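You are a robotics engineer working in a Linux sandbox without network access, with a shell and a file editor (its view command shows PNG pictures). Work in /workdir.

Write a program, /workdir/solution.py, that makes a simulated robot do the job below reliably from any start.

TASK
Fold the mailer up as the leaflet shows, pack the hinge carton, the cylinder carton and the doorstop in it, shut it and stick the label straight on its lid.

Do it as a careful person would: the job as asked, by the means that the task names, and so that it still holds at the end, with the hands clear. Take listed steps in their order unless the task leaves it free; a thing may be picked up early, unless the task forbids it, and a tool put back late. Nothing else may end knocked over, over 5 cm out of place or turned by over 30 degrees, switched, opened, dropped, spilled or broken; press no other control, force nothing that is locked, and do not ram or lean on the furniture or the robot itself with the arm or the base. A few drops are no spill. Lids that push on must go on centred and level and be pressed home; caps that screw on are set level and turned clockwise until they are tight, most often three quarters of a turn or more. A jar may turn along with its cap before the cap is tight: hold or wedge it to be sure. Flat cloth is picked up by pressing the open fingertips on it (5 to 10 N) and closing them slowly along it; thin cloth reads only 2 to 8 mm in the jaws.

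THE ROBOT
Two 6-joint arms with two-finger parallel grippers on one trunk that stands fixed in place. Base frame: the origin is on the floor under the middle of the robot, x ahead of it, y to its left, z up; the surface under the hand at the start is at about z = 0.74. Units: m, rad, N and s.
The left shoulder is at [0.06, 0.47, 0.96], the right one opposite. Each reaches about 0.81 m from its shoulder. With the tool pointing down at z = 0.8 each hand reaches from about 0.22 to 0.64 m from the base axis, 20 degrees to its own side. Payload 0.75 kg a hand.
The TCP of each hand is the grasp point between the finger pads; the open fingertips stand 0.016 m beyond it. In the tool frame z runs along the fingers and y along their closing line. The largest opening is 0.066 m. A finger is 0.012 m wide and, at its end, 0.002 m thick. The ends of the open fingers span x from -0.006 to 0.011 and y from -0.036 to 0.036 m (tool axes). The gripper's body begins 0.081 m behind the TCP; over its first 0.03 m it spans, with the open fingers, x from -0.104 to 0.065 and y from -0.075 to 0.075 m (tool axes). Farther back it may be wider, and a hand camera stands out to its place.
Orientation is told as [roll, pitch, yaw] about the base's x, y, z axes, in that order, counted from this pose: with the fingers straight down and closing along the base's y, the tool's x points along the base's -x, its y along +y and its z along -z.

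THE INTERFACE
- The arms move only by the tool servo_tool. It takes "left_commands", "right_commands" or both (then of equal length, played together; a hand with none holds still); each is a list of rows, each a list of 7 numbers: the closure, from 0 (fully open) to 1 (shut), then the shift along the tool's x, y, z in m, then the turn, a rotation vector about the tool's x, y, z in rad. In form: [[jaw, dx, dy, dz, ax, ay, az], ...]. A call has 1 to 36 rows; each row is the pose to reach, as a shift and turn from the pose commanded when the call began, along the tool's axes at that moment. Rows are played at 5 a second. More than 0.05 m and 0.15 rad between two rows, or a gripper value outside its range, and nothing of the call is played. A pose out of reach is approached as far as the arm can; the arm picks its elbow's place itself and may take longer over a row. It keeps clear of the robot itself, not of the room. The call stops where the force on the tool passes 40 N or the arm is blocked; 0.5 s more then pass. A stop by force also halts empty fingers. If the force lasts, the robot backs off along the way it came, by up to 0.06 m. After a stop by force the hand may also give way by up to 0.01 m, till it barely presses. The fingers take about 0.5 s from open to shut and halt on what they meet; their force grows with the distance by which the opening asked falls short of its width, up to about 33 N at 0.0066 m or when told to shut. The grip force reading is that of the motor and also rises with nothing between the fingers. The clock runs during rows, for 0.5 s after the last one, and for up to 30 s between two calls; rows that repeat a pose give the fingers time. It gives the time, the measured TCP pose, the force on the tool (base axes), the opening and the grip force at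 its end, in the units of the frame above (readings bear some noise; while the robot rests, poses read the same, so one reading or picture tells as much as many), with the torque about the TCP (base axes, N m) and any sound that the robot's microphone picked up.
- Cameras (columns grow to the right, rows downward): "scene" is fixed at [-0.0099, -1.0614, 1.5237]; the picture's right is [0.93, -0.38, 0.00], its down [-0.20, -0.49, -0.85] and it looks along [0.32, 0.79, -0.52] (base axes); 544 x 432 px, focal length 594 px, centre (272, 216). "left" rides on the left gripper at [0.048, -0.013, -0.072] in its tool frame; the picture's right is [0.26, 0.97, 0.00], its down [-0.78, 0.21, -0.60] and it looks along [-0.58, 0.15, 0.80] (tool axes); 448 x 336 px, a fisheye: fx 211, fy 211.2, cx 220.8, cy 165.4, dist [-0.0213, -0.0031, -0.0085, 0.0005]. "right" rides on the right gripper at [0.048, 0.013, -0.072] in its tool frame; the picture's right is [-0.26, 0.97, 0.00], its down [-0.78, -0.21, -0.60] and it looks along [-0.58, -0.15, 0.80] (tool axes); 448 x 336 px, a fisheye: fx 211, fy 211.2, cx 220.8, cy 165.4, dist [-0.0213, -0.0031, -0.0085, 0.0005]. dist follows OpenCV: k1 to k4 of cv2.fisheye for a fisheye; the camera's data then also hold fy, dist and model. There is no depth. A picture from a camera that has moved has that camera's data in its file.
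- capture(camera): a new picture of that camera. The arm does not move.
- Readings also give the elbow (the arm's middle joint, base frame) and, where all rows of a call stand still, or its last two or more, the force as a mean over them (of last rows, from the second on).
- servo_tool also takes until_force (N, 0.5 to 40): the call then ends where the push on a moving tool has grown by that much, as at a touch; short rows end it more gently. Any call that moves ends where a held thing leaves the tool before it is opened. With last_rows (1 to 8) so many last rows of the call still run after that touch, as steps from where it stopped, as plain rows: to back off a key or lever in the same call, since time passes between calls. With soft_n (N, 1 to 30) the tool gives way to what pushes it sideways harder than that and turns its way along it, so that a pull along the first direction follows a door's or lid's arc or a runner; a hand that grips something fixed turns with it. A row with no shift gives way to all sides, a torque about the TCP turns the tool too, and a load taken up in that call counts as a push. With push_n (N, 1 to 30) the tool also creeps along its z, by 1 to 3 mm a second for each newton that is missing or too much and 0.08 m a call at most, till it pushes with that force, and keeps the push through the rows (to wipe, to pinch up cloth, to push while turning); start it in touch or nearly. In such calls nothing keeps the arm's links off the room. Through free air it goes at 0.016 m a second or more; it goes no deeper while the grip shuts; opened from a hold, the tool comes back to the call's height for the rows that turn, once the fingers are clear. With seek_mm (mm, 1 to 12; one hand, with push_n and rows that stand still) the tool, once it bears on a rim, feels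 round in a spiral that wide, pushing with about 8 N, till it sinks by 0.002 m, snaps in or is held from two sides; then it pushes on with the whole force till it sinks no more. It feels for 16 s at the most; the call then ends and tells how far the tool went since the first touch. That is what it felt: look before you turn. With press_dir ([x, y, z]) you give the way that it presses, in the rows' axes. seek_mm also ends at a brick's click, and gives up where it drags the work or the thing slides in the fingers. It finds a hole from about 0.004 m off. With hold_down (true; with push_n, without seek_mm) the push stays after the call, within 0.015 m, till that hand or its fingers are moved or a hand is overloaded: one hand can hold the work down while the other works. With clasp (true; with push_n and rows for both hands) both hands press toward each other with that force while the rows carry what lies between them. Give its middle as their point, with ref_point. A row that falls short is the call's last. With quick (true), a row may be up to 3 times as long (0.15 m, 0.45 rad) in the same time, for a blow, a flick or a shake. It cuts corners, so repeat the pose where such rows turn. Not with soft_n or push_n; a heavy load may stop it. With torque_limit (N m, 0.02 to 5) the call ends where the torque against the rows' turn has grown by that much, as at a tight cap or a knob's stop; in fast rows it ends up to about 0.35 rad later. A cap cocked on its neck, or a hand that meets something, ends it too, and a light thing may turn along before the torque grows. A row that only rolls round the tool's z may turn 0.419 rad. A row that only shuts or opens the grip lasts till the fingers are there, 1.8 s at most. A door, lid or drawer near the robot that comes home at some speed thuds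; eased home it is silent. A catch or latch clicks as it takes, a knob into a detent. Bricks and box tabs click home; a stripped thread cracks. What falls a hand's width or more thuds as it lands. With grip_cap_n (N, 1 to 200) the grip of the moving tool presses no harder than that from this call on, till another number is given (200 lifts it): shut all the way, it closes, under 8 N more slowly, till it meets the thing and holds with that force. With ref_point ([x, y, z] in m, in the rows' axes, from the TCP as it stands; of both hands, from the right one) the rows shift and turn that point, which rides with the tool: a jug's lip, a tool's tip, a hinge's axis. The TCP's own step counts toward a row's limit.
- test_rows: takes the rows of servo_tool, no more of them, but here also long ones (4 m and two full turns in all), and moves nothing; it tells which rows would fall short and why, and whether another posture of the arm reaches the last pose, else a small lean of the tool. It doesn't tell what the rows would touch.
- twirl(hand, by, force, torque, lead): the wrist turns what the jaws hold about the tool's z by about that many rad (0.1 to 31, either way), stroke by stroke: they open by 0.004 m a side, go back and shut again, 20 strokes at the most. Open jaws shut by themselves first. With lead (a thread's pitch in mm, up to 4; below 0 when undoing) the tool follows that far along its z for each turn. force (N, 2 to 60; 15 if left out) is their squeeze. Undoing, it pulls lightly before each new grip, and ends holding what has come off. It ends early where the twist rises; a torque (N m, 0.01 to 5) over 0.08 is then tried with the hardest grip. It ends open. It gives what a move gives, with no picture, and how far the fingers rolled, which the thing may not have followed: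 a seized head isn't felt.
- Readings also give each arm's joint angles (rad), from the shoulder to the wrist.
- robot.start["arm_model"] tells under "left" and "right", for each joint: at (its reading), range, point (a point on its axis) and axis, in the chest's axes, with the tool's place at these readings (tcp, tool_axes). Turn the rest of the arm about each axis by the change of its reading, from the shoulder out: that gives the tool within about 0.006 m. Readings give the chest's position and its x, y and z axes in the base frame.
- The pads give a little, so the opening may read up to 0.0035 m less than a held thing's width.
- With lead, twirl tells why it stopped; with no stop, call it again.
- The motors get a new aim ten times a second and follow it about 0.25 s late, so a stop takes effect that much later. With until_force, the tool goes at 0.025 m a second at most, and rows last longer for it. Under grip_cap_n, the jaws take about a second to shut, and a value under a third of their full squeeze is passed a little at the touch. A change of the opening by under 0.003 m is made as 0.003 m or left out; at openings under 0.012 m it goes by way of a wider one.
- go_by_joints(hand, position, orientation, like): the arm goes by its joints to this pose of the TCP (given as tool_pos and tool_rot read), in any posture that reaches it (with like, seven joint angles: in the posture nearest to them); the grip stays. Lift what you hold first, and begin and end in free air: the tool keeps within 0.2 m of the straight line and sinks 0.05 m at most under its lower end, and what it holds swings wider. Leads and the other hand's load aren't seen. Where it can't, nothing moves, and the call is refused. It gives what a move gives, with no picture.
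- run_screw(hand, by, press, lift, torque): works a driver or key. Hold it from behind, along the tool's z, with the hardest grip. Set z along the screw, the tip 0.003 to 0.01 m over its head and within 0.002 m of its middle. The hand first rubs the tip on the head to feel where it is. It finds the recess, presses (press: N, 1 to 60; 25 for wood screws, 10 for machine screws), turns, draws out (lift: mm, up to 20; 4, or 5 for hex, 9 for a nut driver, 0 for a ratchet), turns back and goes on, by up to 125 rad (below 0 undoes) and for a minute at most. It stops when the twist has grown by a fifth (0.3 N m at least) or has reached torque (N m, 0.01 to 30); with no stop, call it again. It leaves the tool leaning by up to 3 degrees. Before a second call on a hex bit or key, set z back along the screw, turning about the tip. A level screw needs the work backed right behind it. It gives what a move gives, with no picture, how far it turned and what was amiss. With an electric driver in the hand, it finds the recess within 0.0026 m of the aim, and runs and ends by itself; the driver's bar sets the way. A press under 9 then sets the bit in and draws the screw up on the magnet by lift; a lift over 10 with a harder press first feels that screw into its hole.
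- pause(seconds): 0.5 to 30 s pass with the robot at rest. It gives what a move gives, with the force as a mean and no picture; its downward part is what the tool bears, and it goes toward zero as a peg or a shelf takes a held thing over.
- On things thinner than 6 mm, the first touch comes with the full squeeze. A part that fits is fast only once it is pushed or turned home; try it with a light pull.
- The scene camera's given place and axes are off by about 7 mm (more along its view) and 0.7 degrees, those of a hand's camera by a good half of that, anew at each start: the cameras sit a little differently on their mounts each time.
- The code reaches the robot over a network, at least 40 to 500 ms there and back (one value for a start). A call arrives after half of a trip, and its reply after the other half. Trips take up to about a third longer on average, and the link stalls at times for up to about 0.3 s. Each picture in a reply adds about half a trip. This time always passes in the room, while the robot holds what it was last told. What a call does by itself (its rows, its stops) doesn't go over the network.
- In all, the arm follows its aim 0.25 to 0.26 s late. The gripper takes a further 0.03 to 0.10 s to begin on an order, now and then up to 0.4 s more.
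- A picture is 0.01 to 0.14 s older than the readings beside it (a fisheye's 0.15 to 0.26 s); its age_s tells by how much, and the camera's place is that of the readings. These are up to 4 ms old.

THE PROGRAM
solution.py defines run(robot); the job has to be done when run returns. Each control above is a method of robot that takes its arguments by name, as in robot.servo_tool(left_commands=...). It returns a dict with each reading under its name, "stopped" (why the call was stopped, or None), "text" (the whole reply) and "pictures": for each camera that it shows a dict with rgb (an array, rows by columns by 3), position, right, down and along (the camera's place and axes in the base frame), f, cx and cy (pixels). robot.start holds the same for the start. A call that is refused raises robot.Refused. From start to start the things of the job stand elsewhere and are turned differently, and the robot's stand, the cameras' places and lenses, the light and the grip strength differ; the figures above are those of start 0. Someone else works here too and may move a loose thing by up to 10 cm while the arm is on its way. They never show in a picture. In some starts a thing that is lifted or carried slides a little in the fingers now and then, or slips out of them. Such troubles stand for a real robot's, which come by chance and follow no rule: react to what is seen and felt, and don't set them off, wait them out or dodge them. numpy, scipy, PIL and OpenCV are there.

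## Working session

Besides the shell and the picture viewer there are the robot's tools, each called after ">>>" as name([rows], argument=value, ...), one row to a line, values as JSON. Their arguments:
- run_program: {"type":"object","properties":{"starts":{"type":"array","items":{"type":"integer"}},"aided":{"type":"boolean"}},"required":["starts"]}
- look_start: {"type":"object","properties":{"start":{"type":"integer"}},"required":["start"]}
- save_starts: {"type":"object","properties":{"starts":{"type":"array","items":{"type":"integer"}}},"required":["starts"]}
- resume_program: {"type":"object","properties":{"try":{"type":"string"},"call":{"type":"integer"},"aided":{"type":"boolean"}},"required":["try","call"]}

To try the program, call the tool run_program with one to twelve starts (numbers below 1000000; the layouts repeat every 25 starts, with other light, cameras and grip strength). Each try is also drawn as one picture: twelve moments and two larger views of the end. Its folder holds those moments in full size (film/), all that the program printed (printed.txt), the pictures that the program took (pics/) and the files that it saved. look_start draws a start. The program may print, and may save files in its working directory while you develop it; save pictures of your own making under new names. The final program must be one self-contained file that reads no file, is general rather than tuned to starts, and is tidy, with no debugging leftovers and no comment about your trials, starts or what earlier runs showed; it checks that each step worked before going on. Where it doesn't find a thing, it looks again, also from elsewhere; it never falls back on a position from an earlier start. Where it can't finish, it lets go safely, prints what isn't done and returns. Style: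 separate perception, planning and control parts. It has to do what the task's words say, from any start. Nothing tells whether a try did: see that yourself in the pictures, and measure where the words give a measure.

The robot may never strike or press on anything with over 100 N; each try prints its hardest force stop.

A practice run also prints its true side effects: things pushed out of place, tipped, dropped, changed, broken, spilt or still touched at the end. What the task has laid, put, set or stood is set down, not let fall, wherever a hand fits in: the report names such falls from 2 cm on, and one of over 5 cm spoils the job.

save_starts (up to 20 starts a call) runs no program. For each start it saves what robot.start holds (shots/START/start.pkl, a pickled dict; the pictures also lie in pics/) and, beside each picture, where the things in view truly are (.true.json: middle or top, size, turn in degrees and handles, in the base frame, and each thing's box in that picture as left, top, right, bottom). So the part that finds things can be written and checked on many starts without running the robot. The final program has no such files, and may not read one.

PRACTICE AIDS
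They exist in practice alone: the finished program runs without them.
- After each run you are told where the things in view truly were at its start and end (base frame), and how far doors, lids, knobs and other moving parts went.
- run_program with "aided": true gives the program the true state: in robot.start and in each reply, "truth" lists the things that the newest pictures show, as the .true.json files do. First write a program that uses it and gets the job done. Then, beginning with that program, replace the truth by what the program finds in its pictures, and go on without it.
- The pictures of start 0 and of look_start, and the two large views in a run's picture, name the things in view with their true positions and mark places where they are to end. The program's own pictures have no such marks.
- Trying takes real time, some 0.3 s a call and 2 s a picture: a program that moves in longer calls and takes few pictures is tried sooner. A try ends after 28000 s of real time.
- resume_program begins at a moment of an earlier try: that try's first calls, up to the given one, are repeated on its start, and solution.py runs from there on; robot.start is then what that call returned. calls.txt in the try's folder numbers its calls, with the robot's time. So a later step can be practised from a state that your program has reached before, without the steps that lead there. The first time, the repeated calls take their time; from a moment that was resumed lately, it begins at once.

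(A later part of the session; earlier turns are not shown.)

```bash
cd /workdir; cat src/c_control.py src/d_planning.py
```

```text
# ======================================================================================
# Control
# ======================================================================================

OPEN, SHUT = 0.0, 1.0


def closure(opening):
    return float(np.clip(1 - opening / MAX_OPENING, 0, 1))


def resample(start, waypoints, speed, spin):
    """Holds a row apart along waypoints, at `speed` m/s and `spin` rad/s at most."""
    holds = [start] + list(waypoints)
    seconds = [max(*np.divide(a.gap(b), (speed, spin)), abs(a.opening - b.opening) / speed) + 1e-6
               for a, b in zip(holds[:-1], holds[1:])]
    clock = np.r_[0, np.cumsum(seconds)]
    rows = []
    for t in np.linspace(0, clock[-1], int(np.ceil(clock[-1] * 5)) + 1)[1:]:
        k = min(np.searchsorted(clock, t) - 1, len(seconds) - 1)
        rows.append(holds[k].toward(holds[k + 1], (t - clock[k]) / seconds[k]))
    return rows


class Arm:
    """One arm's readings and commands. Its joints trail their commands by sag and friction,
    so each command leads the aim by the `lag` expected for the way the joint is moving."""

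    FRICTION = np.array([2.5, 6.0, 6.7, 1.5, 3.5, 3.0]) * 1e-3

    def __init__(self, hand, kinematics):
        self.hand, self.kinematics = hand, kinematics
        self.q = self.aim = kinematics.home
        self.lag = self.band(self.q)[0] * 0.7
        self.command = kinematics.forward(self.aim + self.lag)
        self.jaw, self.opening, self.force, self.touching = OPEN, MAX_OPENING, np.zeros(3), False

    def read(self, reply):
        self.q = np.array(reply[f"{self.hand}_joint angles"])[Kinematics.JOINTS]
        self.opening = reply[f"{self.hand}_opening"]
        self.force = np.array(reply[f"{self.hand}_force"])

    def band(self, q):
        """The middle and the half width of the lag of each joint."""
        pose, points, _ = self.kinematics.chain(q)
        lever = np.linalg.norm((0.55 * pose.p + 0.45 * points[4] - points[1])[:2])
        shoulder = np.eye(6)[1] * lever
        return -0.046 * shoulder, self.FRICTION + 0.025 * shoulder

    def start_from_reading(self):
        """Outside contact, take the arm to be where it reads."""
        if not self.touching:
            self.aim, self.lag = self.q, self.aim + self.lag - self.q

    def stopped(self):
        self.aim, self.lag = self.q, np.zeros(6)
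        self.command = self.kinematics.forward(self.q)

    def lead(self, aim):
        """Advance the aim by one row; return the pose to command for it."""
        middle, half = self.band(aim)
        step = aim - self.aim
        self.lag = self.lag + (middle + np.sign(step) * half - self.lag) * (1 - np.exp(-np.abs(step) / 0.004))
        self.aim = aim
        return self.kinematics.forward(aim + self.lag)


class Rig:
    """The robot, moved in terms of where its fingertips truly are."""

    ROWS = 36

    def __init__(self, robot):
        self.robot = robot
        chest = np.array(robot.start["chest position"]).round(3)
        self.arms = {hand: Arm(hand, Kinematics(robot.start["arm_model"][hand], chest)) for hand in HANDS}
        self.estimator = Estimator({hand: arm.kinematics for hand, arm in self.arms.items()})
        self.heard = ""
        self._read(robot.start)

    def _read(self, reply):
        for arm in self.arms.values():
            arm.read(reply)
        self.heard += " ".join(line for line in reply["text"].splitlines() if "sound" in line or "heard" in line)

    def tip(self, hand):
        return Hold(self.estimator.tip(hand, self.arms[hand].q), self.arms[hand].opening)

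    def aim(self, hand):
        return Hold(self.estimator.tip(hand, self.arms[hand].aim), (1 - self.arms[hand].jaw) * MAX_OPENING)

    def pressing(self, hand, hold, newtons):
        """The hold to aim at so that fingertips which touch at `hold` press down with a force."""
        lever = np.linalg.norm((hold.p - self.arms[hand].kinematics.points[1])[:2])
        return hold.shifted(-EZ * newtons * lever ** 2 / 0.32 * MM)

    def view(self, name, data):
        view = View(name, data, {hand: arm.q for hand, arm in self.arms.items()},
                    {hand: arm.opening for hand, arm in self.arms.items()})
        self.estimator.place(view)
        return view

    def look(self, name):
        return self.view(name, self.robot.capture(camera=name)["pictures"][name])

    def wait(self, seconds=0.5):
        self._read(self.robot.pause(seconds=seconds))

    def joint_path(self, hand, poses, q=None):
        """Joint readings along a path, or None if the arm cannot follow it smoothly."""
        q, path = self.arms[hand].aim if q is None else q, []
        for pose in poses:
            q = self.estimator.joints_for(hand, pose, q)
            if q is None or q[2] < 0.25:
                return None
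            path.append(q)
        return path

    def play(self, tracks, rest=0, **options):
        """Play one hold a row for each hand in `tracks`, then `rest` still rows.
        Return why the robot stopped early, or None."""
        count = max(len(track) for track in tracks.values()) + rest
        plans = {}
        for hand, track in tracks.items():
            path = self.joint_path(hand, track)
            if path is None:
                raise Setback(f"the {hand} arm cannot reach {np.round(track[-1].p, 3)}")
            plan = [(q, closure(hold.opening)) for q, hold in zip(path, track)]
            plans[hand] = plan + plan[-1:] * (count - len(plan))
        steps = []
        for k in range(count):
            goals = {hand: self.arms[hand].lead(plan[k][0]) for hand, plan in plans.items()}
            last = steps[-1] if steps else {hand: (self.arms[hand].command,) for hand in plans}
            gaps = np.array([last[hand][0].gap(goals[hand]) for hand in plans])
            pieces = int((gaps / (0.048, 0.145)).max()) + 1
            steps += [{hand: (last[hand][0].toward(goals[hand], (i + 1) / pieces), plans[hand][k][1])
                       for hand in plans} for i in range(pieces)]
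        for first in range(0, len(steps), self.ROWS):
            stop = self._send(steps[first:first + self.ROWS], options)
            if stop:
                return stop
        return None

    def _send(self, steps, options):
        commands = {}
        for hand in steps[0]:
            arm = self.arms[hand]
            moves = [(arm.command.inverse() @ step[hand][0], step[hand][1]) for step in steps]
            commands[f"{hand}_commands"] = [[float(jaw), *move.p.tolist(), *rotvec(move.R).tolist()]
                                            for move, jaw in moves]
            arm.command, arm.jaw = steps[-1][hand]
        reply = self.robot.servo_tool(**commands, **options)
        self._read(reply)
        lost = "out of reach" in reply["text"]
        if reply["stopped"] or lost:
            for hand in steps[0]:
                self.arms[hand].stopped()
        return reply["stopped"] or ("out of reach" if lost else None)

    def move(self, paths, speed=0.14, touching=False, rest=0, spin=0.55, **options):
        """Move hands through waypoints. `touching` tells that they end up pressing on something."""
        tracks = {}
        for hand, waypoints in paths.items():
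            self.arms[hand].start_from_reading()
            self.arms[hand].touching = touching
            tracks[hand] = resample(self.aim(hand), waypoints, speed, spin)
        return self.play(tracks, rest, **options)

    def settle(self, hand, goal, within=1.2 * MM):
        """Bring a free hand exactly to a pose."""
        for _ in range(3):
            if self.tip(hand).gap(goal)[0] < within:
                break
            self.move({hand: [goal]}, 0.05, rest=1)

    def grip(self, hand, jaw, **options):
        """Open or shut a hand where it is."""
        self._send([{hand: (self.arms[hand].command, jaw)}] * 3, options)
        return self.arms[hand].opening


# ======================================================================================
# Planning
# ======================================================================================
# Strokes are laid out for the left hand, in the mailer's frame, in mm and degrees.

def at(point, axes, opening=66.0, finger=0):
    """The hold that puts one fingertip (+1 or -1 along the tool's y), or their middle, at a point."""
    middle = np.asarray(point, float) - axes[:, 1] * finger * opening / 2
    return Hold(Pose(middle * MM, axes), opening * MM)


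def on_panel(name, angles, pose, opening):
    """A hold that rides on a panel, given as if the blank lay flat."""
    shape = Mailer((0, 0, 0), {hinge: angles.get(hinge, 0) * DEG for hinge in HINGES})
    return Hold(shape.base.inverse() @ shape.frame[name] @ pose, opening * MM)


class Flap:
    """A flap with a level crease, worked by a hand whose jaws close across that crease."""

    def __init__(self, crease, outward, length, looking):
        self.crease, self.outward, self.length, self.looking = np.array([*crease, 0.0]), outward, length, looking
        self.finger = int(np.sign(self.axes(0)[:, 1] @ outward))

    def axes(self, tilt, forward=0):
        return turn(np.cross(EZ, self.outward) * tilt * DEG) @ leaning(0, forward, self.looking)

    def point(self, radius, angle, behind=1.4):
        """A point at or `behind` the middle of the card when the flap is folded up by `angle`."""
        c, s = np.cos(angle * DEG), np.sin(angle * DEG)
        return self.crease + self.outward * (radius * c + behind * s) + EZ * (1.4 + radius * s - behind * c)

    def outer_finger(self, point, tilt, opening=66.0):
        return at(point, self.axes(tilt), opening, self.finger)

    def prise(self, forward, top):
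        """One finger on the table at the flap's edge, one on the card behind its crease; then rock."""
        corner = EZ * 5 * np.sin(forward * DEG)
        anchor = self.crease + self.outward * (self.length - 65) + EZ * 2.8

        def edge(gap, z):
            return at(self.point(self.length + gap, 0) + EZ * z + corner, self.axes(7, forward), 66, self.finger)

        def rocked(angle):
            span = self.point(self.length + 1, angle) - anchor
            tilt = -np.arctan2(span[2], span @ self.outward) / DEG
            return at(anchor + corner, self.axes(tilt, forward), np.linalg.norm(span), -self.finger)

        return ([edge(12, 70), edge(8, 8)], [edge(5, -1), edge(-1, -1)],
                [rocked(angle) for angle in np.linspace(0, top, 8)])

    def scoop(self, tilt, opening):
        """Slide the outer finger along the table under the raised edge."""
        return [self.outer_finger(self.point(self.length + gap, 0) + EZ * z, tilt, opening)
                for gap, z in ((14, 45), (12, 8), (7, -0.5), (-6, -0.5))]


def wing_pinch(back, lid, wing, opening=0.0):
    pose = Pose(np.array([190, 119, 1.4]) * MM, leaning(-90, 90, 0))
    return on_panel("left wing", {"back": back, "lid": lid, "left wing": wing}, pose, opening)


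def back_wall_keys(over, bend):
    back = np.r_[np.arange(0, over - 4, 8), over]
    lid = np.interp(back, (0, 60, 100, over), (0, 0, -12, bend))
    wing = np.interp(back, (0, 20, 100, 170), (45, 45, -10, -30))
    return list(zip(back, lid, wing))


def inner_wall_hold(z):
    return at((0, 212, z), leaning(-90, 8, 90))
```

```bash
cd /workdir; cat dev/harness.py dev/check.py; cat solution.py
```

```text
import sys, os, glob, pickle, time, types
import numpy as np, cv2
def build():
    return ''.join(open(f).read() for f in sorted(glob.glob('/workdir/src/[a-z]_*.py')))
sol=types.ModuleType('sol'); sys.modules['sol']=sol
for f in sorted(glob.glob('/workdir/src/[a-z]_*.py')): exec(compile(open(f).read(),f,'exec'),sol.__dict__)
from sol import *
np.set_printoptions(precision=1,suppress=True,linewidth=170)
def draw(view,mailer=None,S=1.5):
    im=cv2.resize(view.rgb.astype(np.uint8)[:,:,::-1],None,fx=S,fy=S,interpolation=cv2.INTER_CUBIC)
    if mailer is not None:
        E=Edges(mailer,view)
        if len(E.index):
          off,w=E.search(view,np.full(len(E.index),2.5)); ok=(w>.2)&(abs(off)<1.6)
          for p,o,k in zip((E.pixels+.5)*S-.5,E.outline,ok): cv2.circle(im,(int(round(p[0])),int(round(p[1]))),1,((0,255,0) if o else (255,255,0)) if k else ((0,0,255) if o else (255,0,255)),-1)
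    return im if view.name=='scene' else im[::-1,::-1].copy()
def grid(ims,n):
    h=max(i.shape[0] for i in ims); w=max(i.shape[1] for i in ims)
    ims=[np.pad(i,((0,h-i.shape[0]),(0,w-i.shape[1]),(0,0))) for i in ims]; ims+=[ims[0]*0]*(-len(ims)%n)
    return np.vstack([np.hstack(ims[r:r+n]) for r in range(0,len(ims),n)])
def short(n): return n.replace('mailer ','').replace(' wall','').replace('lid wing','wing').replace(' flap','')
class Logged:
    def __init__(s,robot,n=0): s._r=robot; s.n=n; s.start=robot.start; s.Refused=robot.Refused; s.truth={}; s.fresh={}; s.time=0; s._note(robot.start)
    def _note(s,r):
        s.time=r.get('time_s',s.time)
        t=r.get('truth')
        if t and r.get('pictures'):
            for x in (t['things'] if isinstance(t,dict) else t): s.truth[short(x['name'])]=x; s.fresh[short(x['name'])]=x
    def __getattr__(s,k):
        if k.startswith('_'): raise AttributeError(k)
        f=getattr(s._r,k)
        def g(**kw):
            try: r=f(**kw)
            finally: s.n+=1
            s._note(r)
            for l in r['text'].splitlines():
                if not any(w in l for w in('_tool_','_force','_mean force','_torque','_opening','joint angles','_elbow','chest ','time_s','allow a turn','stops so far')) and l!='taken': print(f'  [{s.n}]',l[:260])
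            return r
        return g
    def angles(s):
        f,s.fresh=s.fresh,{}
        m=f.get('mailer')
        for w,sg in(('back',1),('front',-1)):
            e=f.get('left '+w+' ear') or f.get('right '+w+' ear')
            if m and e and w not in f and abs(e['now'])<8:
                d=turn(-EZ*(m['yaw']+90)*DEG)@(np.array(e['centre'])-m['centre']); a=np.arctan2(d[2],sg*d[0]-.0615)/DEG
                if abs(a)>4: f[w+'~']={'now':a}
        return (f"mailer {m['centre']} {m['yaw']+90} t{m['tilt']} " if m else '')+' '.join(f"{k.replace('right ','R').replace('left ','L')}={v['now']:.0f}" for k,v in f.items() if 'now' in v and abs(v['now'])>.6)
def save(obj,rig,name):
    r=rig.robot; rig.robot=None; pickle.dump((obj,r.n),open(f'ck_{name}.pkl','wb')); rig.robot=r; print(f'CHECKPOINT {name} call {r.n} t={r.time}')
def restore(robot,run,name):
    obj,n=pickle.load(open(glob.glob(f'/workdir/runs/{run}*/ck_{name}.pkl')[0],'rb'))
    rig=obj if isinstance(obj,Rig) else obj.rig
    rig.robot=Logged(robot,n); return obj
SHOTS=[]
def shot(rig,label,names=('left','right','scene'),overlay=False):
    vs=[]
    for n in names:
        v=rig.look(n); vs.append(v); im=draw(v,rig.estimator.mailer if overlay else None,1 if n!='scene' else .8235)[:336]
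        cv2.putText(im,label,(5,20),0,.6,(0,255,255),2); SHOTS.append(im)
    print(label,'|',rig.robot.angles(),'|',*[f'{h[0]}:{rig.estimator.mailer.base.inverse()(rig.tip(h).p)*1e3} Fz{rig.arms[h].force[2]:.0f} o{rig.arms[h].opening*1e3:.1f}' for h in HANDS])
    pickle.dump((vs,rig.estimator,dict(rig.robot.truth)),open(f'shot_{len(SHOTS):03d}.pkl','wb'))
    cv2.imwrite('shots.png',grid(SHOTS[-24:],4))
    return vs
class X:
    """experiment helper: holds are for the left hand in the mailer frame"""
    def __init__(s,rig): s.rig=rig; s.est=rig.estimator
    @property
    def B(s): return s.est.mailer.base
    def W(s,h,k): return k.sided(h).moved(s.B)
    def at(s,h,f=0): t=s.rig.tip(h); return s.B.inverse()(t((0,f*SIDE[h]*t.opening/2,0)))*1e3
    def go(s,h,keys,**kw):
        r=s.rig.move({h:[s.W(h,k) for k in keys]},**kw)
        if r: print('STOP',r)
    def push(s,h,keys,n,**kw):
        r=s.rig.move({h:[s.rig.pressing(h,s.W(h,k),n) for k in keys]},touching=True,**kw)
        if r: print('STOP',r)
    def shot(s,label,names=('left','right','scene'),**kw): return shot(s.rig,label,names,**kw)
    def ang(s,label=''):
        s.rig.robot.capture(camera='scene'); print(label,s.rig.robot.angles())
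    def see(s,h,exp={},spread=8,slide=.003,flat=False):
        s.est.expect(exp,spread); s.est.loosen(slide,min(slide*8,.06)); v=s.rig.look(h); sh=(s.est.observe_flat if flat else s.est.observe)(v); m=s.est.mailer
        print(f'see {h} {sh:.2f} {m.place*[1e3,1e3,57.3]}',' '.join(f'{k}={m.degrees(k):.1f}~{s.est.doubt(k):.1f}' for k in HINGES if abs(m.degrees(k))>.6 or k in exp),'| TRUE',s.rig.robot.angles())
        im=draw(v,m,1); SHOTS.append(im); cv2.imwrite('shots.png',grid(SHOTS[-24:],4)); pickle.dump(([v],s.est,dict(s.rig.robot.truth)),open(f'shot_{len(SHOTS):03d}.pkl','wb'))
"""dev: clearance of planned holds (mailer frame) from panels, table, stand, other hand; reach; drawing"""
import sys; sys.path.insert(0,'/workdir/dev')
from harness import *
from layouts import Fake
from scipy.spatial import ConvexHull
FLAT=Mailer((0,0,0),{k:0 for k in HINGES}); DOWN=Pose((0,0,-TABLE_Z))
def panel_points(p):
    g=np.mgrid[-.13:.31:.002,-.24:.24:.002].reshape(2,-1).T
    g=g[p.outside_by(g)<=0]
    c=p.corners[:,:2]; e=np.vstack([np.linspace(a,b,int(np.linalg.norm(b-a)/.001)+2) for a,b in zip(c,np.roll(c,-1,0))])
    g=np.vstack([g,e]); return np.vstack([np.c_[g,np.zeros(len(g))],np.c_[g,np.full(len(g),CARD)]])
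PTS={n:panel_points(p) for n,p in PANELS.items()}
PN=['f+','b+','f-','b-','body','neck','d405','eye']
def hulls(op): return [ConvexHull(p).equations for p in gripper_parts(op)]
def clear(hold,m,limit=.008):
    out=[]; H=hulls(hold.opening); parts=gripper_parts(hold.opening)
    for n in PANELS:
        q=(hold.inverse()@DOWN@m.frame[n])(PTS[n]); best=[]
        for k,E in enumerate(H):
            lo,hi=parts[k].min(0)-limit,parts[k].max(0)+limit
            w=q[((q>lo)&(q<hi)).all(1)]
            if len(w):
                d=(w@E[:,:3].T+E[:,3]).max(1).min()
                if d<limit: best.append((d,PN[k]))
        out+=[f"{n.replace('left ','L').replace('right ','R')}:{k}{d*1e3:+.0f}" for d,k in sorted(best)[:2]]
    return out
def surface(hold):
    P=[]
    for p in gripper_parts(hold.opening):
        s=np.linspace(0,1,9)[:,None,None,None]; P.append((p[:,None]*s+p[None]*(1-s)).reshape(-1,3))
    return hold(np.vstack(P))
def between(a,b):
    q=a.inverse()(surface(b)); r=b.inverse()(surface(a))
    return min(min((w@E[:,:3].T+E[:,3]).max(1).min() for E in hulls(h.opening)) for w,h in((q,a),(r,b)))
RIG=Rig(Fake(21))
def report(hand,keys,place=(.37,0,0),other=None,q=None):
    B=on_table(place[0],place[1],place[2]*DEG); q=RIG.arms[hand].q if q is None else q; prev=RIG.estimator.tip(hand,q)
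    for hold,ang in keys:
        m=FLAT.folded(ang); g=B@hold; q0=q
        for s in np.linspace(0,1,12)[1:]:
            q1=RIG.estimator.joints_for(hand,Pose.toward(prev,g,s),q)
            if q1 is not None: q=q1
        prev=g
        S=surface(hold); W=B(S); low=W[W[:,2]<.86]
        body=hold(np.vstack(gripper_parts(hold.opening)[4:]))[:,2].min()
        print(f"{str(hold.p*1e3):22s} o{hold.opening*1e3:2.0f} z{S[:,2].min()*1e3:3.0f}/{body*1e3:3.0f} st{(low[:,0].min()-.175)*1e3 if len(low) else 999:4.0f}",
              'NOIK' if q1 is None else f"q3 {q[2]:.2f} q4 {q[3]:.1f} q5 {q[4]:.2f} q6 {q[5]:.1f}", f"oth{between(hold,other)*1e3:.0f}" if other is not None else '',*clear(hold,m))
    return q
def render(items,views=((200,25),(270,0),(180,0),(180,89)),S=1.0,size=420,centre=(0,60,70)):
    rows=[]
    for holds,ang in items:
        m=FLAT.folded(ang); ims=[]
        for az,el in views:
            d=np.array([np.cos(az*DEG)*np.cos(el*DEG),np.sin(az*DEG)*np.cos(el*DEG),np.sin(el*DEG)]); r=unit(np.cross(EZ,d)); u=np.cross(d,r)
            px=lambda P:np.round(np.c_[(P*1e3-centre)@r,-(P*1e3-centre)@u]*S+size/2).astype(np.int32)
            im=np.full((size,size,3),255,np.uint8); faces=[]
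            for n in PANELS: c=DOWN(m.corners(n)); faces.append((c.mean(0)@d-(1 if abs(c[:,2]).max()<.004 else 0),px(c),(110,170,215)))
            for h in holds:
                for p in gripper_parts(h.opening): c=h(p); faces.append((c.mean(0)@d,cv2.convexHull(px(c))[:,0],(120,120,120)))
            for _,c,col in sorted(faces,key=lambda f:f[0]):
                o=im.copy(); cv2.fillConvexPoly(o,c,col); im=cv2.addWeighted(im,.35,o,.65,0); cv2.polylines(im,[c],True,(0,0,0),1)
            ims.append(im)
        rows+=ims
    cv2.imwrite('/workdir/tmp/a.png',grid(rows,4))
import sys; sys.path.insert(0,'/workdir/dev')
from harness import *
def run(robot):
    rig=restore(robot,'024','pinched'); x=X(rig); L,R='left','right'
    x.push(R,[inner_wall_hold(7.4)],19,speed=.03); print(rig.arms[R].force)
    K=back_wall_keys(168,-65)
    for a,b in ((1,8),(8,12),(12,15),(15,17),(17,18),(18,19),(19,20),(20,21),(21,99)):
        x.go(L,[wing_pinch(*k).shifted(-EZ*.002) for k in K[a:b]],speed=.08,touching=True); rig.robot.capture(camera='scene')
        print(np.array(K[:b][-1]),wing_pinch(*K[:b][-1]).p*1e3,x.at(L),rig.arms[L].force,rig.robot.angles())
    x.shot('end',('scene',))
    x.go(L,[wing_pinch(*k) for k in ((150,-55,-25),(120,-40,-15),(80,-20,-5))],speed=.08)
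    k=wing_pinch(80,-20,-5,40); x.go(L,[k],rest=1); x.go(L,[k.backed(.05)]); x.shot('free')
    save(rig,rig,'back')
```

```bash
cd /workdir; cat src/b_perception.py; cat tmp/dp.py; cat tmp/c1.py; ls runs
```

```text
# ======================================================================================
# Perception
# ======================================================================================

def sample(image, pixels, fill=0.0):
    return map_coordinates(image, [pixels[..., 1], pixels[..., 0]], order=1, cval=fill)


class View:
    """A picture, with the best estimate of where its camera stood."""

    def __init__(self, name, data, joints, grippers):
        self.name, self.joints, self.grippers = name, joints, grippers
        self.lens = Lens(data)
        axes = np.column_stack([data["right"], data["down"], data["along"]])
        self.told = Pose(data["position"], Rotation.from_matrix(axes).as_matrix())
        self.pose = self.told
        self.rgb = np.asarray(data["rgb"], np.float32)
        r, g, b = (gaussian_filter(self.rgb[..., k], 0.6) for k in range(3))
        self.tone = r - 0.65 * g
        self.bright = np.maximum(np.maximum(r, g), b)
        self.redness, self.yellowness = (r - g) / (r + g + 8), (g - b) / (g + b + 8)
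        self.card = ((self.redness > -0.04) & (self.redness < 0.25) & (r > 45)
                     & (self.redness + self.yellowness > 0.13))
        self.table = (self.redness < -0.08) & (self.yellowness > -0.1) & (self.yellowness < 0.2)
        self.hidden = self.bright < 16

    def project(self, points):
        return self.lens.project(self.pose.inverse()(points))

    def rays(self, pixels):
        return self.lens.rays(pixels) @ self.pose.R.T

    def at_height(self, pixels, z):
        rays = self.rays(pixels)
        return self.pose.p + rays * (z - self.pose.p[2]) / np.minimum(rays[..., 2:], -1e-3)

    def hide_grippers(self, tips):
        """Mask what the grippers cover, given the poses of their fingertips."""
        cover = np.zeros(self.tone.shape, np.uint8)
        for hand, tip in tips.items():
            parts = gripper_parts(self.grippers[hand])
            for part in parts[:4] if hand == self.name else parts:
                points = self.pose.inverse()(tip(part))
                if hand != self.name and points[:, 2].min() < 0.01:
                    continue
                shares = np.linspace(0, 1, 5)[:, None, None, None]
                points = (points[:, None] * shares + points[None] * (1 - shares)).reshape(-1, 3)
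                pixels = self.lens.project(points[points[:, 2] > -0.01]).clip(-2000, 2000)
                if len(pixels) > 2:
                    cv2.fillConvexPoly(cover, cv2.convexHull(pixels.astype(np.int32)), 1)
        cover = cv2.dilate(cover, np.ones((9, 9))) > 0
        grey = (np.abs(self.redness) < 0.07) & (np.abs(self.redness + self.yellowness) < 0.12)
        body = (grey & (self.bright < 110)) | (self.bright < 16)
        body |= cover & ~self.table & ((self.bright < 85) | ~self.card)
        body = cv2.morphologyEx(body.astype(np.uint8), cv2.MORPH_OPEN, np.ones((4, 4)))
        self.hidden = cv2.dilate(body, np.ones((3, 3))) > 0

    def seen(self, pixels):
        return sample(self.hidden.astype(np.float32), pixels, 1.0) < 0.2


class Rim:
    """Points spaced along the outlines of all panels and slots of the flat blank."""

    STEP = 5 * MM

    def __init__(self):
        names, points, outward = [], [], []
        for name, panel in PANELS.items():
            corners = panel.corners
            lines = list(zip(corners, np.roll(corners, -1, 0)))
            if name == "floor":
                for sx in (1, -1):
                    for sy in (1, -1):
                        a, b, c, d = (np.array([sx * x, sy * y, 0]) * MM + EZ * CARD / 2
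                                      for x, y in ((20, 93), (45, 93), (45, 98), (20, 98)))
                        lines += [(b, a), (a, d), (c, b)] if sx * sy > 0 else [(a, b), (d, a), (b, c)]
            for a, b in lines:
                count = max(1, int(np.linalg.norm(b - a) / self.STEP))
                for share in (np.arange(count) + 0.5) / count:
                    point = a + (b - a) * share
                    notch = point[0] < -0.124 and abs(point[1]) < 0.014
                    tab = abs(point[1]) > 0.232 and 0.017 < abs(point[0]) < 0.046
                    if not notch and not tab:
                        names.append(name)
                        points.append(point)
                        outward.append(np.cross(unit(b - a), EZ))
        self.row = np.array([list(PANELS).index(name) for name in names])
        self.points, self.outward = np.array(points), np.array(outward)
        self.moved_by = np.array([[hinge in carried_by(name) for hinge in HINGES] for name in names])
        self.slot = (self.row == 0) & (np.abs(self.points[:, 0]) < 0.05) & (np.abs(self.points[:, 1]) < 0.1)


RIM = Rim()


class Edges:
    """The edges that a mailer of a given shape would show in a view."""

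    def __init__(self, mailer, view, only=None):
        eye = view.pose.p
        index = np.arange(len(RIM.row)) if only is None else np.flatnonzero(only)
        row = RIM.row[index]
        Rs = np.array([frame.R for frame in (mailer.frame[name] for name in PANELS)])
        ps = np.array([mailer.frame[name].p for name in PANELS])
        normal = Rs[row, :, 2]
        points = np.einsum("nij,nj->ni", Rs[row], RIM.points[index]) + ps[row]
        outward = np.einsum("nij,nj->ni", Rs[row], RIM.outward[index])
        facing = (unit(eye - points) * normal).sum(1)
        points = points + normal * np.sign(facing)[:, None] * CARD / 2
        pixels = view.project(points)
        along = unit(view.project(points + np.cross(normal, outward) * 1e-4) - pixels)
        across = np.column_stack([-along[:, 1], along[:, 0]])
        across *= np.sign(((view.project(points + outward * 1e-4) - pixels) * across).sum(1))[:, None]
        keep = view.seen(pixels) & (np.abs(facing) > 0.15)
        index, row, points, pixels, across, normal = (
            v[keep] for v in (index, row, points, pixels, across, normal))
        depth = np.linalg.norm(points - eye, axis=1)
        own = np.arange(len(PANELS))[:, None] == row
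        inside = np.where(own, np.inf, mailer.cast(eye, view.rays(pixels - across * 1.0)))
        beyond = np.where(own, np.inf, mailer.cast(eye, view.rays(pixels + across * 3.0)))
        behind, neighbour = beyond.min(0), Rs[beyond.argmin(0), :, 2]
        outline = np.isinf(behind)
        flush = (np.abs((neighbour * normal).sum(1)) > 0.85) & (np.abs(behind - depth) < 0.02)
        keep = (inside.min(0) > depth - 0.002) & (outline | (~flush & (behind > depth - 0.006)))
        keep &= ~(RIM.slot[index] & ~outline)
        self.index, self.points, self.pixels, self.across, self.outline = (
            v[keep] for v in (index, points, pixels, across, outline))

    def strength(self, view, offsets):
        """How much each place across each edge looks like that edge, from 0 to 1."""
        places = self.pixels[:, None] + offsets[None, :, None] * self.across[:, None]
        step = self.across[:, None]
        near, far = sample(view.tone, places - step * 0.7), sample(view.tone, places + step * 0.7)
        contrast = (near - far) / (sample(view.tone, places - step * 2).clip(0) + 25)
        inner = np.abs(near - far) / ((near + far).clip(0) / 2 + 25)
        card, table = view.card.astype(np.float32), view.table.astype(np.float32)
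        from_card = sample(card, places - step * 2)
        to_card = np.minimum(sample(card, places + step * 2.5), sample(card, places + step * 5))
        to_table = np.maximum(sample(table, places + step * 2.5), sample(table, places + step * 5))
        to_other = np.where(RIM.slot[self.index, None], 1.0, (1 - to_card) * (0.5 + 0.5 * to_table))
        value = np.where(self.outline[:, None], contrast.clip(0) * 3 * to_other, inner * 5 * to_card)
        value *= from_card * view.seen(places + step * 2) * view.seen(places - step * 2)
        return value / (1 + value)

    def search(self, view, reach):
        """The offset of the likeliest true edge from each expected one, and a weight for it."""
        offsets = np.arange(-np.ceil(reach.max()) - 1, np.ceil(reach.max()) + 1.01, 0.5)
        value = self.strength(view, offsets)
        mid, before, after = value[:, 1:-1], value[:, :-2], value[:, 2:]
        peak = (mid >= before) & (mid > after) & (np.abs(offsets[1:-1]) <= reach[:, None])
        best = (peak * mid * np.exp(-(offsets[1:-1] / reach[:, None]) ** 2)).argmax(1)
        rows = np.arange(len(best))
        a, b, c = before[rows, best], mid[rows, best], after[rows, best]
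        offset = offsets[1:-1][best] + 0.25 * (a - c) / np.minimum(a - 2 * b + c, -1e-6)
        weight = peak[rows, best] * ((b - 0.2) / 0.25).clip(0, 1) * np.where(self.outline, 1.0, 0.5)
        return offset, weight

    def slopes(self, mailer, view):
        """How the edges move in the picture with the mailer's place, its creases and the camera."""
        moves = [view.project(self.points + axis * 1e-5) - self.pixels for axis in np.eye(3)]
        pull = np.column_stack([(move * self.across).sum(1) for move in moves]) / 1e-5
        columns = [pull[:, :2], np.cross(self.points - mailer.base.p, pull)[:, 2:]]
        for k, name in enumerate(HINGES):
            pivot, axis = mailer.hinge(name)
            columns.append((np.cross(self.points - pivot, pull) @ axis * RIM.moved_by[self.index, k])[:, None])
        return np.hstack(columns + [-pull, -np.cross(self.points - view.pose.p, pull)])


def top_view(view, image, corner, size, cell, z):
    """An image of a view as seen from above: rows run along x, columns along y."""
    x, y = np.meshgrid(*(corner[k] + np.arange(size[k]) * cell for k in (0, 1)), indexing="ij")
    points = np.stack([x, y, np.full_like(x, z)], -1)
    pixels = view.project(points)
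    ahead = (points - view.pose.p) @ view.pose.R[:, 2] > 0.02
    return sample(image.astype(np.float32), pixels) * (view.seen(pixels) & ahead)


def match_blank(views, yaws, near=None):
    """The place (x, y, yaw) where the flat blank best fits the views, and the share that fits."""
    cell, half = 4 * MM, 85
    corner, size = np.array([-0.25, -0.75]), (300, 376)
    plan = sum(top_view(v, v.card * 1.0 - v.table, corner, size, cell, TABLE_Z) for v in views).clip(-1, 1)
    plan = plan.astype(np.float32)
    best = (-np.inf, None, 0.0)
    for yaw in yaws:
        shape = np.zeros((2 * half + 1,) * 2, np.uint8)
        for panel in PANELS.values():
            outline = (panel.corners @ turn(EZ * yaw).T)[:, 1::-1] / cell + half
            cv2.fillConvexPoly(shape, np.round(outline * 8).astype(np.int32), 1, shift=3)
        band = cv2.dilate(shape, np.ones((15, 15))) - cv2.erode(shape, np.ones((15, 15)))
        pattern = ((2.0 * shape - 1) * band + 0.3 * shape).astype(np.float32)
        score = cv2.matchTemplate(plan, pattern, cv2.TM_CCORR)
        xs, ys = (corner[k] + (np.arange(score.shape[k]) + half) * cell for k in (0, 1))
        if near is not None:
            score[np.hypot(xs[:, None] - near[0], ys[None] - near[1]) > near[2]] = -np.inf
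        i, j = np.unravel_index(score.argmax(), score.shape)
        if score[i, j] > best[0]:
            best = (score[i, j], np.array([xs[i], ys[j], yaw]), score[i, j] / np.abs(pattern).sum())
    return best[1:]


class Estimator:
    """A Kalman filter over the mailer's shape and the errors of the arms' and cameras' readings."""

    SHAPE = 3 + len(HINGES)
    ARM_SPREAD = np.r_[np.array([1, 0.8, 0.8, 2.5, 2.5, 2.5]) * DEG,       # joint offsets
                       np.array([2, 2, 5]) * MM,                            # the arm's foot
                       np.array([1, 1, 3]) * MM,                            # the gripper on the wrist
                       np.full(3, 3 * MM), np.full(3, 0.35 * DEG)]          # the camera on the gripper
    SCENE_SPREAD = np.r_[np.full(3, 8 * MM), np.full(3, 0.7 * DEG)]
    JITTER = np.r_[np.full(3, 0.8 * MM), np.full(3, 0.2 * DEG)]
    # Silhouettes of the open fingers as (x, z) in mm from the TCP: the camera's side, the far side.
    FINGERS = ([(28, -34), (10, 15.7), (0, 15.9), (-1.9, -39.7)],
               [(21.7, -22.4), (9.6, 16), (0.2, 16), (-9, -22)])

    def __init__(self, kinematics):
        self.kinematics = kinematics
        n, m = self.SHAPE, len(self.ARM_SPREAD)
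        self.part = {"left": slice(n, n + m), "right": slice(n + m, n + 2 * m),
                     "scene": slice(n + 2 * m, n + 2 * m + 6)}
        spread = np.r_[0.03, 0.03, 0.1, np.full(len(HINGES), 1e-3),
                       self.ARM_SPREAD, self.ARM_SPREAD, self.SCENE_SPREAD]
        self.x, self.P = np.zeros(len(spread)), np.diag(spread ** 2)

    @staticmethod
    def shape(x):
        return Mailer(x[:3], zip(HINGES, x[3:]))

    @property
    def mailer(self):
        return self.shape(self.x)

    def _index(self, name):
        return 3 + HINGES.index(name)

    def doubt(self, name):
        """The standard deviation of a crease's angle, in degrees."""
        k = self._index(name)
        return np.sqrt(self.P[k, k]) / DEG

    def _reset(self, k, value, spread):
        self.P[k, :] = self.P[:, k] = 0
        self.x[k], self.P[k, k] = value, spread ** 2

    def expect(self, angles, spread):
        """Take creases to be at about these angles, give or take `spread` (degrees)."""
        for name, angle in angles.items():
            self._reset(self._index(name), angle * DEG, spread * DEG)

    def expect_place(self, place, shift, spin):
        for k, spread in enumerate((shift, shift, spin)):
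            self._reset(k, place[k], spread)

    def loosen(self, shift=0.0, spin=0.0, creases=None):
        """Allow for the mailer having slid, and for creases having moved (by degrees)."""
        self.P[[0, 1, 2], [0, 1, 2]] += np.array([shift, shift, spin]) ** 2
        for name, spread in (creases or {}).items():
            self.P[self._index(name), self._index(name)] += (spread * DEG) ** 2

    def fix_calibration(self):
        self.P[self.SHAPE:, :] = self.P[:, self.SHAPE:] = 0

    def tool(self, hand, q):
        """Where the TCP truly is at these joint readings."""
        e = self.x[self.part[hand]]
        return self.kinematics[hand].forward(q + e[:6]).shifted(e[6:9]) @ Pose(e[9:12])

    def tip(self, hand, q):
        return self.tool(hand, q) @ Pose(TIP)

    def joints_for(self, hand, tip, near):
        """The joint readings at which the fingertips truly take a pose, or None."""
        e = self.x[self.part[hand]]
        q = self.kinematics[hand].inverse(tip.shifted(-e[6:9]) @ Pose(-TIP - e[9:12]), near + e[:6])
        return None if q is None else q - e[:6]

    def _mount(self, view):
        """A hand camera's pose on its gripper."""
        e = self.x[self.part[view.name]]
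        told = self.kinematics[view.name].forward(view.joints[view.name]).inverse() @ view.told
        return Pose(told.p + e[12:15], turn(e[15:18]) @ told.R)

    def place(self, view):
        """Set a view's camera pose; return how that pose depends on the state."""
        part = self.part[view.name]
        e, slopes = self.x[part], np.zeros((6, len(self.x)))
        if view.name == "scene":
            view.pose = Pose(view.told.p + e[:3], turn(e[3:]) @ view.told.R)
            slopes[:, part] = np.eye(6)
        else:
            q = view.joints[view.name]
            tool = self.tool(view.name, q)
            view.pose = tool @ self._mount(view)
            joints = self.kinematics[view.name].jacobian(q + e[:6], view.pose.p - e[6:9])
            both = np.kron(np.eye(2), tool.R)
            slopes[:, part] = np.hstack([joints, np.eye(6)[:, :3], both[:, :3], both])
        view.hide_grippers({hand: self.tip(hand, view.joints[hand]) for hand in HANDS})
        return slopes

    def fit_fingers(self, views):
        """Find how a hand camera sits on its mount, from its pictures of the open fingers."""
        view = views[0]
        image = gaussian_filter(np.max([v.rgb.max(2) for v in views], 0).clip(0, 130), 0.6)
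        shifts = np.mgrid[-22:22.1:0.5, -22:22.1:0.5].reshape(2, -1).T
        for outline, side in zip(self.FINGERS, (-SIDE[view.name], SIDE[view.name])):
            mount = self._mount(view)
            corners = np.array([(x, side * 32.7, z) for x, z in outline]) * MM
            pixels = view.lens.project(mount.inverse()(corners))
            points, normals = [], []
            for a, b in zip(pixels[:-1], pixels[1:]):
                length, along = np.linalg.norm(b - a), unit(b - a)
                normal = np.array([-along[1], along[0]])
                normal *= np.sign(normal @ (a + b - pixels[0] - pixels[-1]))
                for point in a + np.arange(1.5, length - 1, 1.5)[:, None] * along:
                    if np.linalg.norm(point - pixels[1]) < 35:
                        points.append(point)
                        normals.append(normal)
            places, normals = shifts[:, None] + np.array(points), np.array(normals) * 0.7
            shift = shifts[(sample(image, places + normals) - sample(image, places - normals)).mean(1).argmax()]
            end = corners[1:3].mean(0)
            H, first = np.zeros((2, len(self.x))), self.part[view.name].start + 12
            for k, d in enumerate(np.eye(6) * 1e-5):
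                moved = Pose(mount.p + d[:3], turn(d[3:]) @ mount.R)
                H[:, first + k] = (view.lens.project(moved.inverse()(end))
                                   - view.lens.project(mount.inverse()(end))) / 1e-5
            gain = self.P @ H.T @ np.linalg.inv(H @ self.P @ H.T + np.eye(2) * 0.6 ** 2)
            self.x, self.P = self.x + gain @ shift, self.P - gain @ H @ self.P

    def observe(self, view, start=None):
        """Fit the mailer to a view. Return the share of its expected outline that was found.
        `start` is a first guess of the camera's error, as a shift and a turn."""
        n = self.SHAPE
        A = np.vstack([np.eye(len(self.x))[:n], self.place(view)])
        S = A @ self.P @ A.T + np.diag(np.r_[np.full(n, 1e-10), self.JITTER ** 2])
        prior, camera = np.linalg.inv(S), view.pose
        z, fitted = np.zeros(n + 6), S
        if start is not None:
            z[n:] = start
        for loose in (1.0, 0.6, 0.35, 0.2, 0.1, 0.0, 0.0):
            mailer = self.shape(self.x[:n] + z[:n])
            view.pose = Pose(camera.p + z[n:n + 3], turn(z[n + 3:]) @ camera.R)
            edges = Edges(mailer, view)
            if len(edges.index) < 12:
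                view.pose = camera
                return 0.0
            J = edges.slopes(mailer, view)
            spread = np.sqrt(((J @ (S * loose ** 2 + fitted * (loose < 1))) * J).sum(1))
            reach = (2.5 * spread + 2.5).clip(0, 8 + 24 * loose)
            offset, weight = edges.search(view, reach)
            scale, step = np.maximum(reach / 4, 0.8), np.zeros(n + 6)
            for _ in range(6):
                miss = offset - J @ step
                w = weight / (1 + (miss / scale / 1.5) ** 2) ** 2 / (2.5 * scale) ** 2
                fitted = np.linalg.inv(J.T @ (J * w[:, None]) + prior)
                step = fitted @ (J.T @ (w * offset) - prior @ z)
            z = z + step
        self.edges, self.found = edges, (weight > 0.2) & (np.abs(miss) < 1.6)
        share = self.found[edges.outline].sum() / (edges.outline.sum() + 5)
        if share > 0.4:
            gain = self.P @ A.T @ prior
            self.x, self.P = self.x + gain @ z, self.P - gain @ (S - fitted) @ gain.T
        else:
            view.pose = camera
        return share

    def observe_flat(self, view):
        """As observe, for the flat blank and a camera whose pose may still be far off."""
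        self.place(view)
        x, y, yaw = self.x[:3]
        seen, _ = match_blank([view], yaw + np.arange(-10, 11, 2.5) * DEG, (x, y, 0.06))
        fix = on_table(x, y, yaw) @ on_table(*seen).inverse()
        return self.observe(view, np.r_[fix(view.pose.p) - view.pose.p, rotvec(fix.R)])


import sys; sys.path.insert(0,'/workdir/dev')
from check import *
K=RIG.arms['left'].kinematics; LIM=K.limits
def fork(wall,w,e,psi,flip,r=33,rho=28):
    s=1 if wall=='back' else -1
    R=turn(-EZ*s*psi*DEG)@leaning(-90,90,(0 if s>0 else 180)+180*flip)
    p=PANELS[wall]; E=PANELS[f'left {wall} ear']
    return Hold(about(p.pivot,p.axis*w*DEG)@about(E.pivot,E.axis*e*DEG)@Pose(np.array([s*(61.5+r),100+rho,1.4])*MM,R),.003)
BODY=np.vstack(gripper_parts(.003)[4:]); BODY=(BODY[:,None]*np.linspace(0,1,2)[:,None,None,None]+0*BODY[None]).reshape(-1,3) if 0 else BODY
PARTS=gripper_parts(.003); SURF=np.vstack([(p[:,None]*s+p[None]*(1-s)).reshape(-1,3) for p in PARTS[4:] for s in (0,.25,.5)]); SURF=np.unique(SURF.round(4),axis=0)
def ik(g,q0):
    return K.inverse(g@Pose(-TIP),q0)
def wrist(g):
    # analytic-ish: position IK through seeds
    out=[]
    for seed in SEEDS:
        q=ik(g,seed)
        if q is not None and not any(abs(q-o).max()<.05 for o in out): out.append(q)
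    return out
def run(wall,flip,place=(.335,0,0)):
    B=on_table(place[0],place[1],place[2]*DEG); W=np.linspace(0,132,7); layers=[]
    for w in W:
        L=[]
        for e in ((45,55,65) if w==0 else range(-60,70,15)):
            for psi in range(-60,76,15):
                h=fork(wall,w,e,psi,flip); S=B(h(SURF)); z=S[:,2].min()-.74; low=S[S[:,2]<.865]; st=low[:,0].min()-.175 if len(low) else 1
                if z<.005 or st<0: continue
                for q in wrist(B@h):
                    m=np.minimum(q-LIM[:,0],LIM[:,1]-q).min()
                    if q[2]<.5: continue
                    c=(max(0,.035-z)/.015)**2+(max(0,.025-st)/.01)**2+(max(0,.5-m)/.15)**2+(max(0,.9-q[2])/.2)**2+(max(0,.4-abs(q[4]))/.2)**2+(min(e,0)/40)**2*.5
                    L.append((e,psi,q,c,z,st))
        layers.append(L)
        if not L: print(wall,flip,'none at',w); return
    cost=np.array([l[3] for l in layers[0]]); back=[]
    for A,C in zip(layers[:-1],layers[1:]):
        qa=np.array([a[2] for a in A]); qc=np.array([a[2] for a in C]); ea=np.array([a[:2] for a in A]); ec=np.array([a[:2] for a in C])
        d=cost[:,None]+((qa[:,None]-qc[None])**2).sum(2)*1.5+(((ea[:,None]-ec[None])/(40,18))**2).sum(2)
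        back.append(d.argmin(0)); cost=d.min(0)+[c[3] for c in C]
    i=cost.argmin(); print(wall,'flip',flip,'cost',cost[i]); path=[i]
    for b in back[::-1]: path.append(b[path[-1]])
    for w,L,i in zip(W,layers,path[::-1]): l=L[i]; print(' ',w,l[:2],l[2].round(2).tolist(),f'z{l[4]*1e3:.0f} st{min(l[5],.5)*1e3:.0f}')
SEEDS=[np.r_[K.home[:3],a,b,c] for a,b,c in((1.2,1,-1.2),(0,1.2,1.5),(1.8,1.2,-2.6),(-1.2,-.8,1.5))]
run(sys.argv[1],int(sys.argv[2]))
import sys; sys.path.insert(0,'/workdir/dev')
from check import *
import itertools
def ear_fork(wall,w,e,psi,opening=3,r=33,rho=28):
    s=1 if wall=='back' else -1
    R=turn(-EZ*s*psi*DEG)@leaning(-90,90,0 if s>0 else 180)
    return on_panel(f'left {wall} ear',{wall:w,f'left {wall} ear':e},Pose(np.array([s*(61.5+r),100+rho,1.4])*MM,R),opening)
def margin(hand,holds,place,q=None):
    B=on_table(place[0],place[1],place[2]*DEG); q=RIG.arms[hand].q if q is None else q; prev=RIG.estimator.tip(hand,q); Q=[]
    for i,h in enumerate(holds):
        g=B@h
        for s in np.linspace(0,1,10 if i==0 else 3)[1:]:
            q=RIG.estimator.joints_for(hand,Pose.toward(prev,g,s),q)
            if q is None: return f'NOIK{i}'
        prev=g; Q.append(q)
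    Q=np.array(Q); S=np.vstack([B(surface(h)) for h in holds]); low=S[S[:,2]<.86]
    return f"q3min {Q[:,2].min():.2f} |q5| {abs(Q[:,4]).min():.2f}..{Q[:,4].max():.2f} q4 {Q[:,3].min():.2f}..{Q[:,3].max():.2f} q6 {Q[:,5].min():.2f}..{Q[:,5].max():.2f} z {min(h(np.vstack(gripper_parts(h.opening)[4:]))[:,2].min() for h in holds)*1e3:.0f} st {(low[:,0].min()-.175)*1e3:.0f}"
if __name__=='__main__':
  W=np.linspace(0,132,12)
  for wall in('back','front'):
    for psi,emid,eend in (((0,0),0,-40),((0,0),0,-55),((20,20),0,-30),((20,20),0,-45),((35,35),0,-30),((0,50),0,-25),((-30,30),0,-35),((-30,50),10,-20),((-20,10),0,-50)):
        H=[ear_fork(wall,w,np.interp(w,(0,20,90,132),(50,50,emid,eend)),np.interp(w,(0,90),psi)) for w in W]
        print(wall,psi,emid,eend,margin('left',H,(.335,0,0)))
003_start21
004_start21
005_start0
005_start21
006_start6
007_start21
008_start21
009_start21
010_start21
011_start21
012_start21
013_start21
014_start21
015_start21
016_start21
017_start21
018_start21
019_start21
020_start21
021_start21
022_start21
023_start21
024_start21
025_start21
026_start21
```

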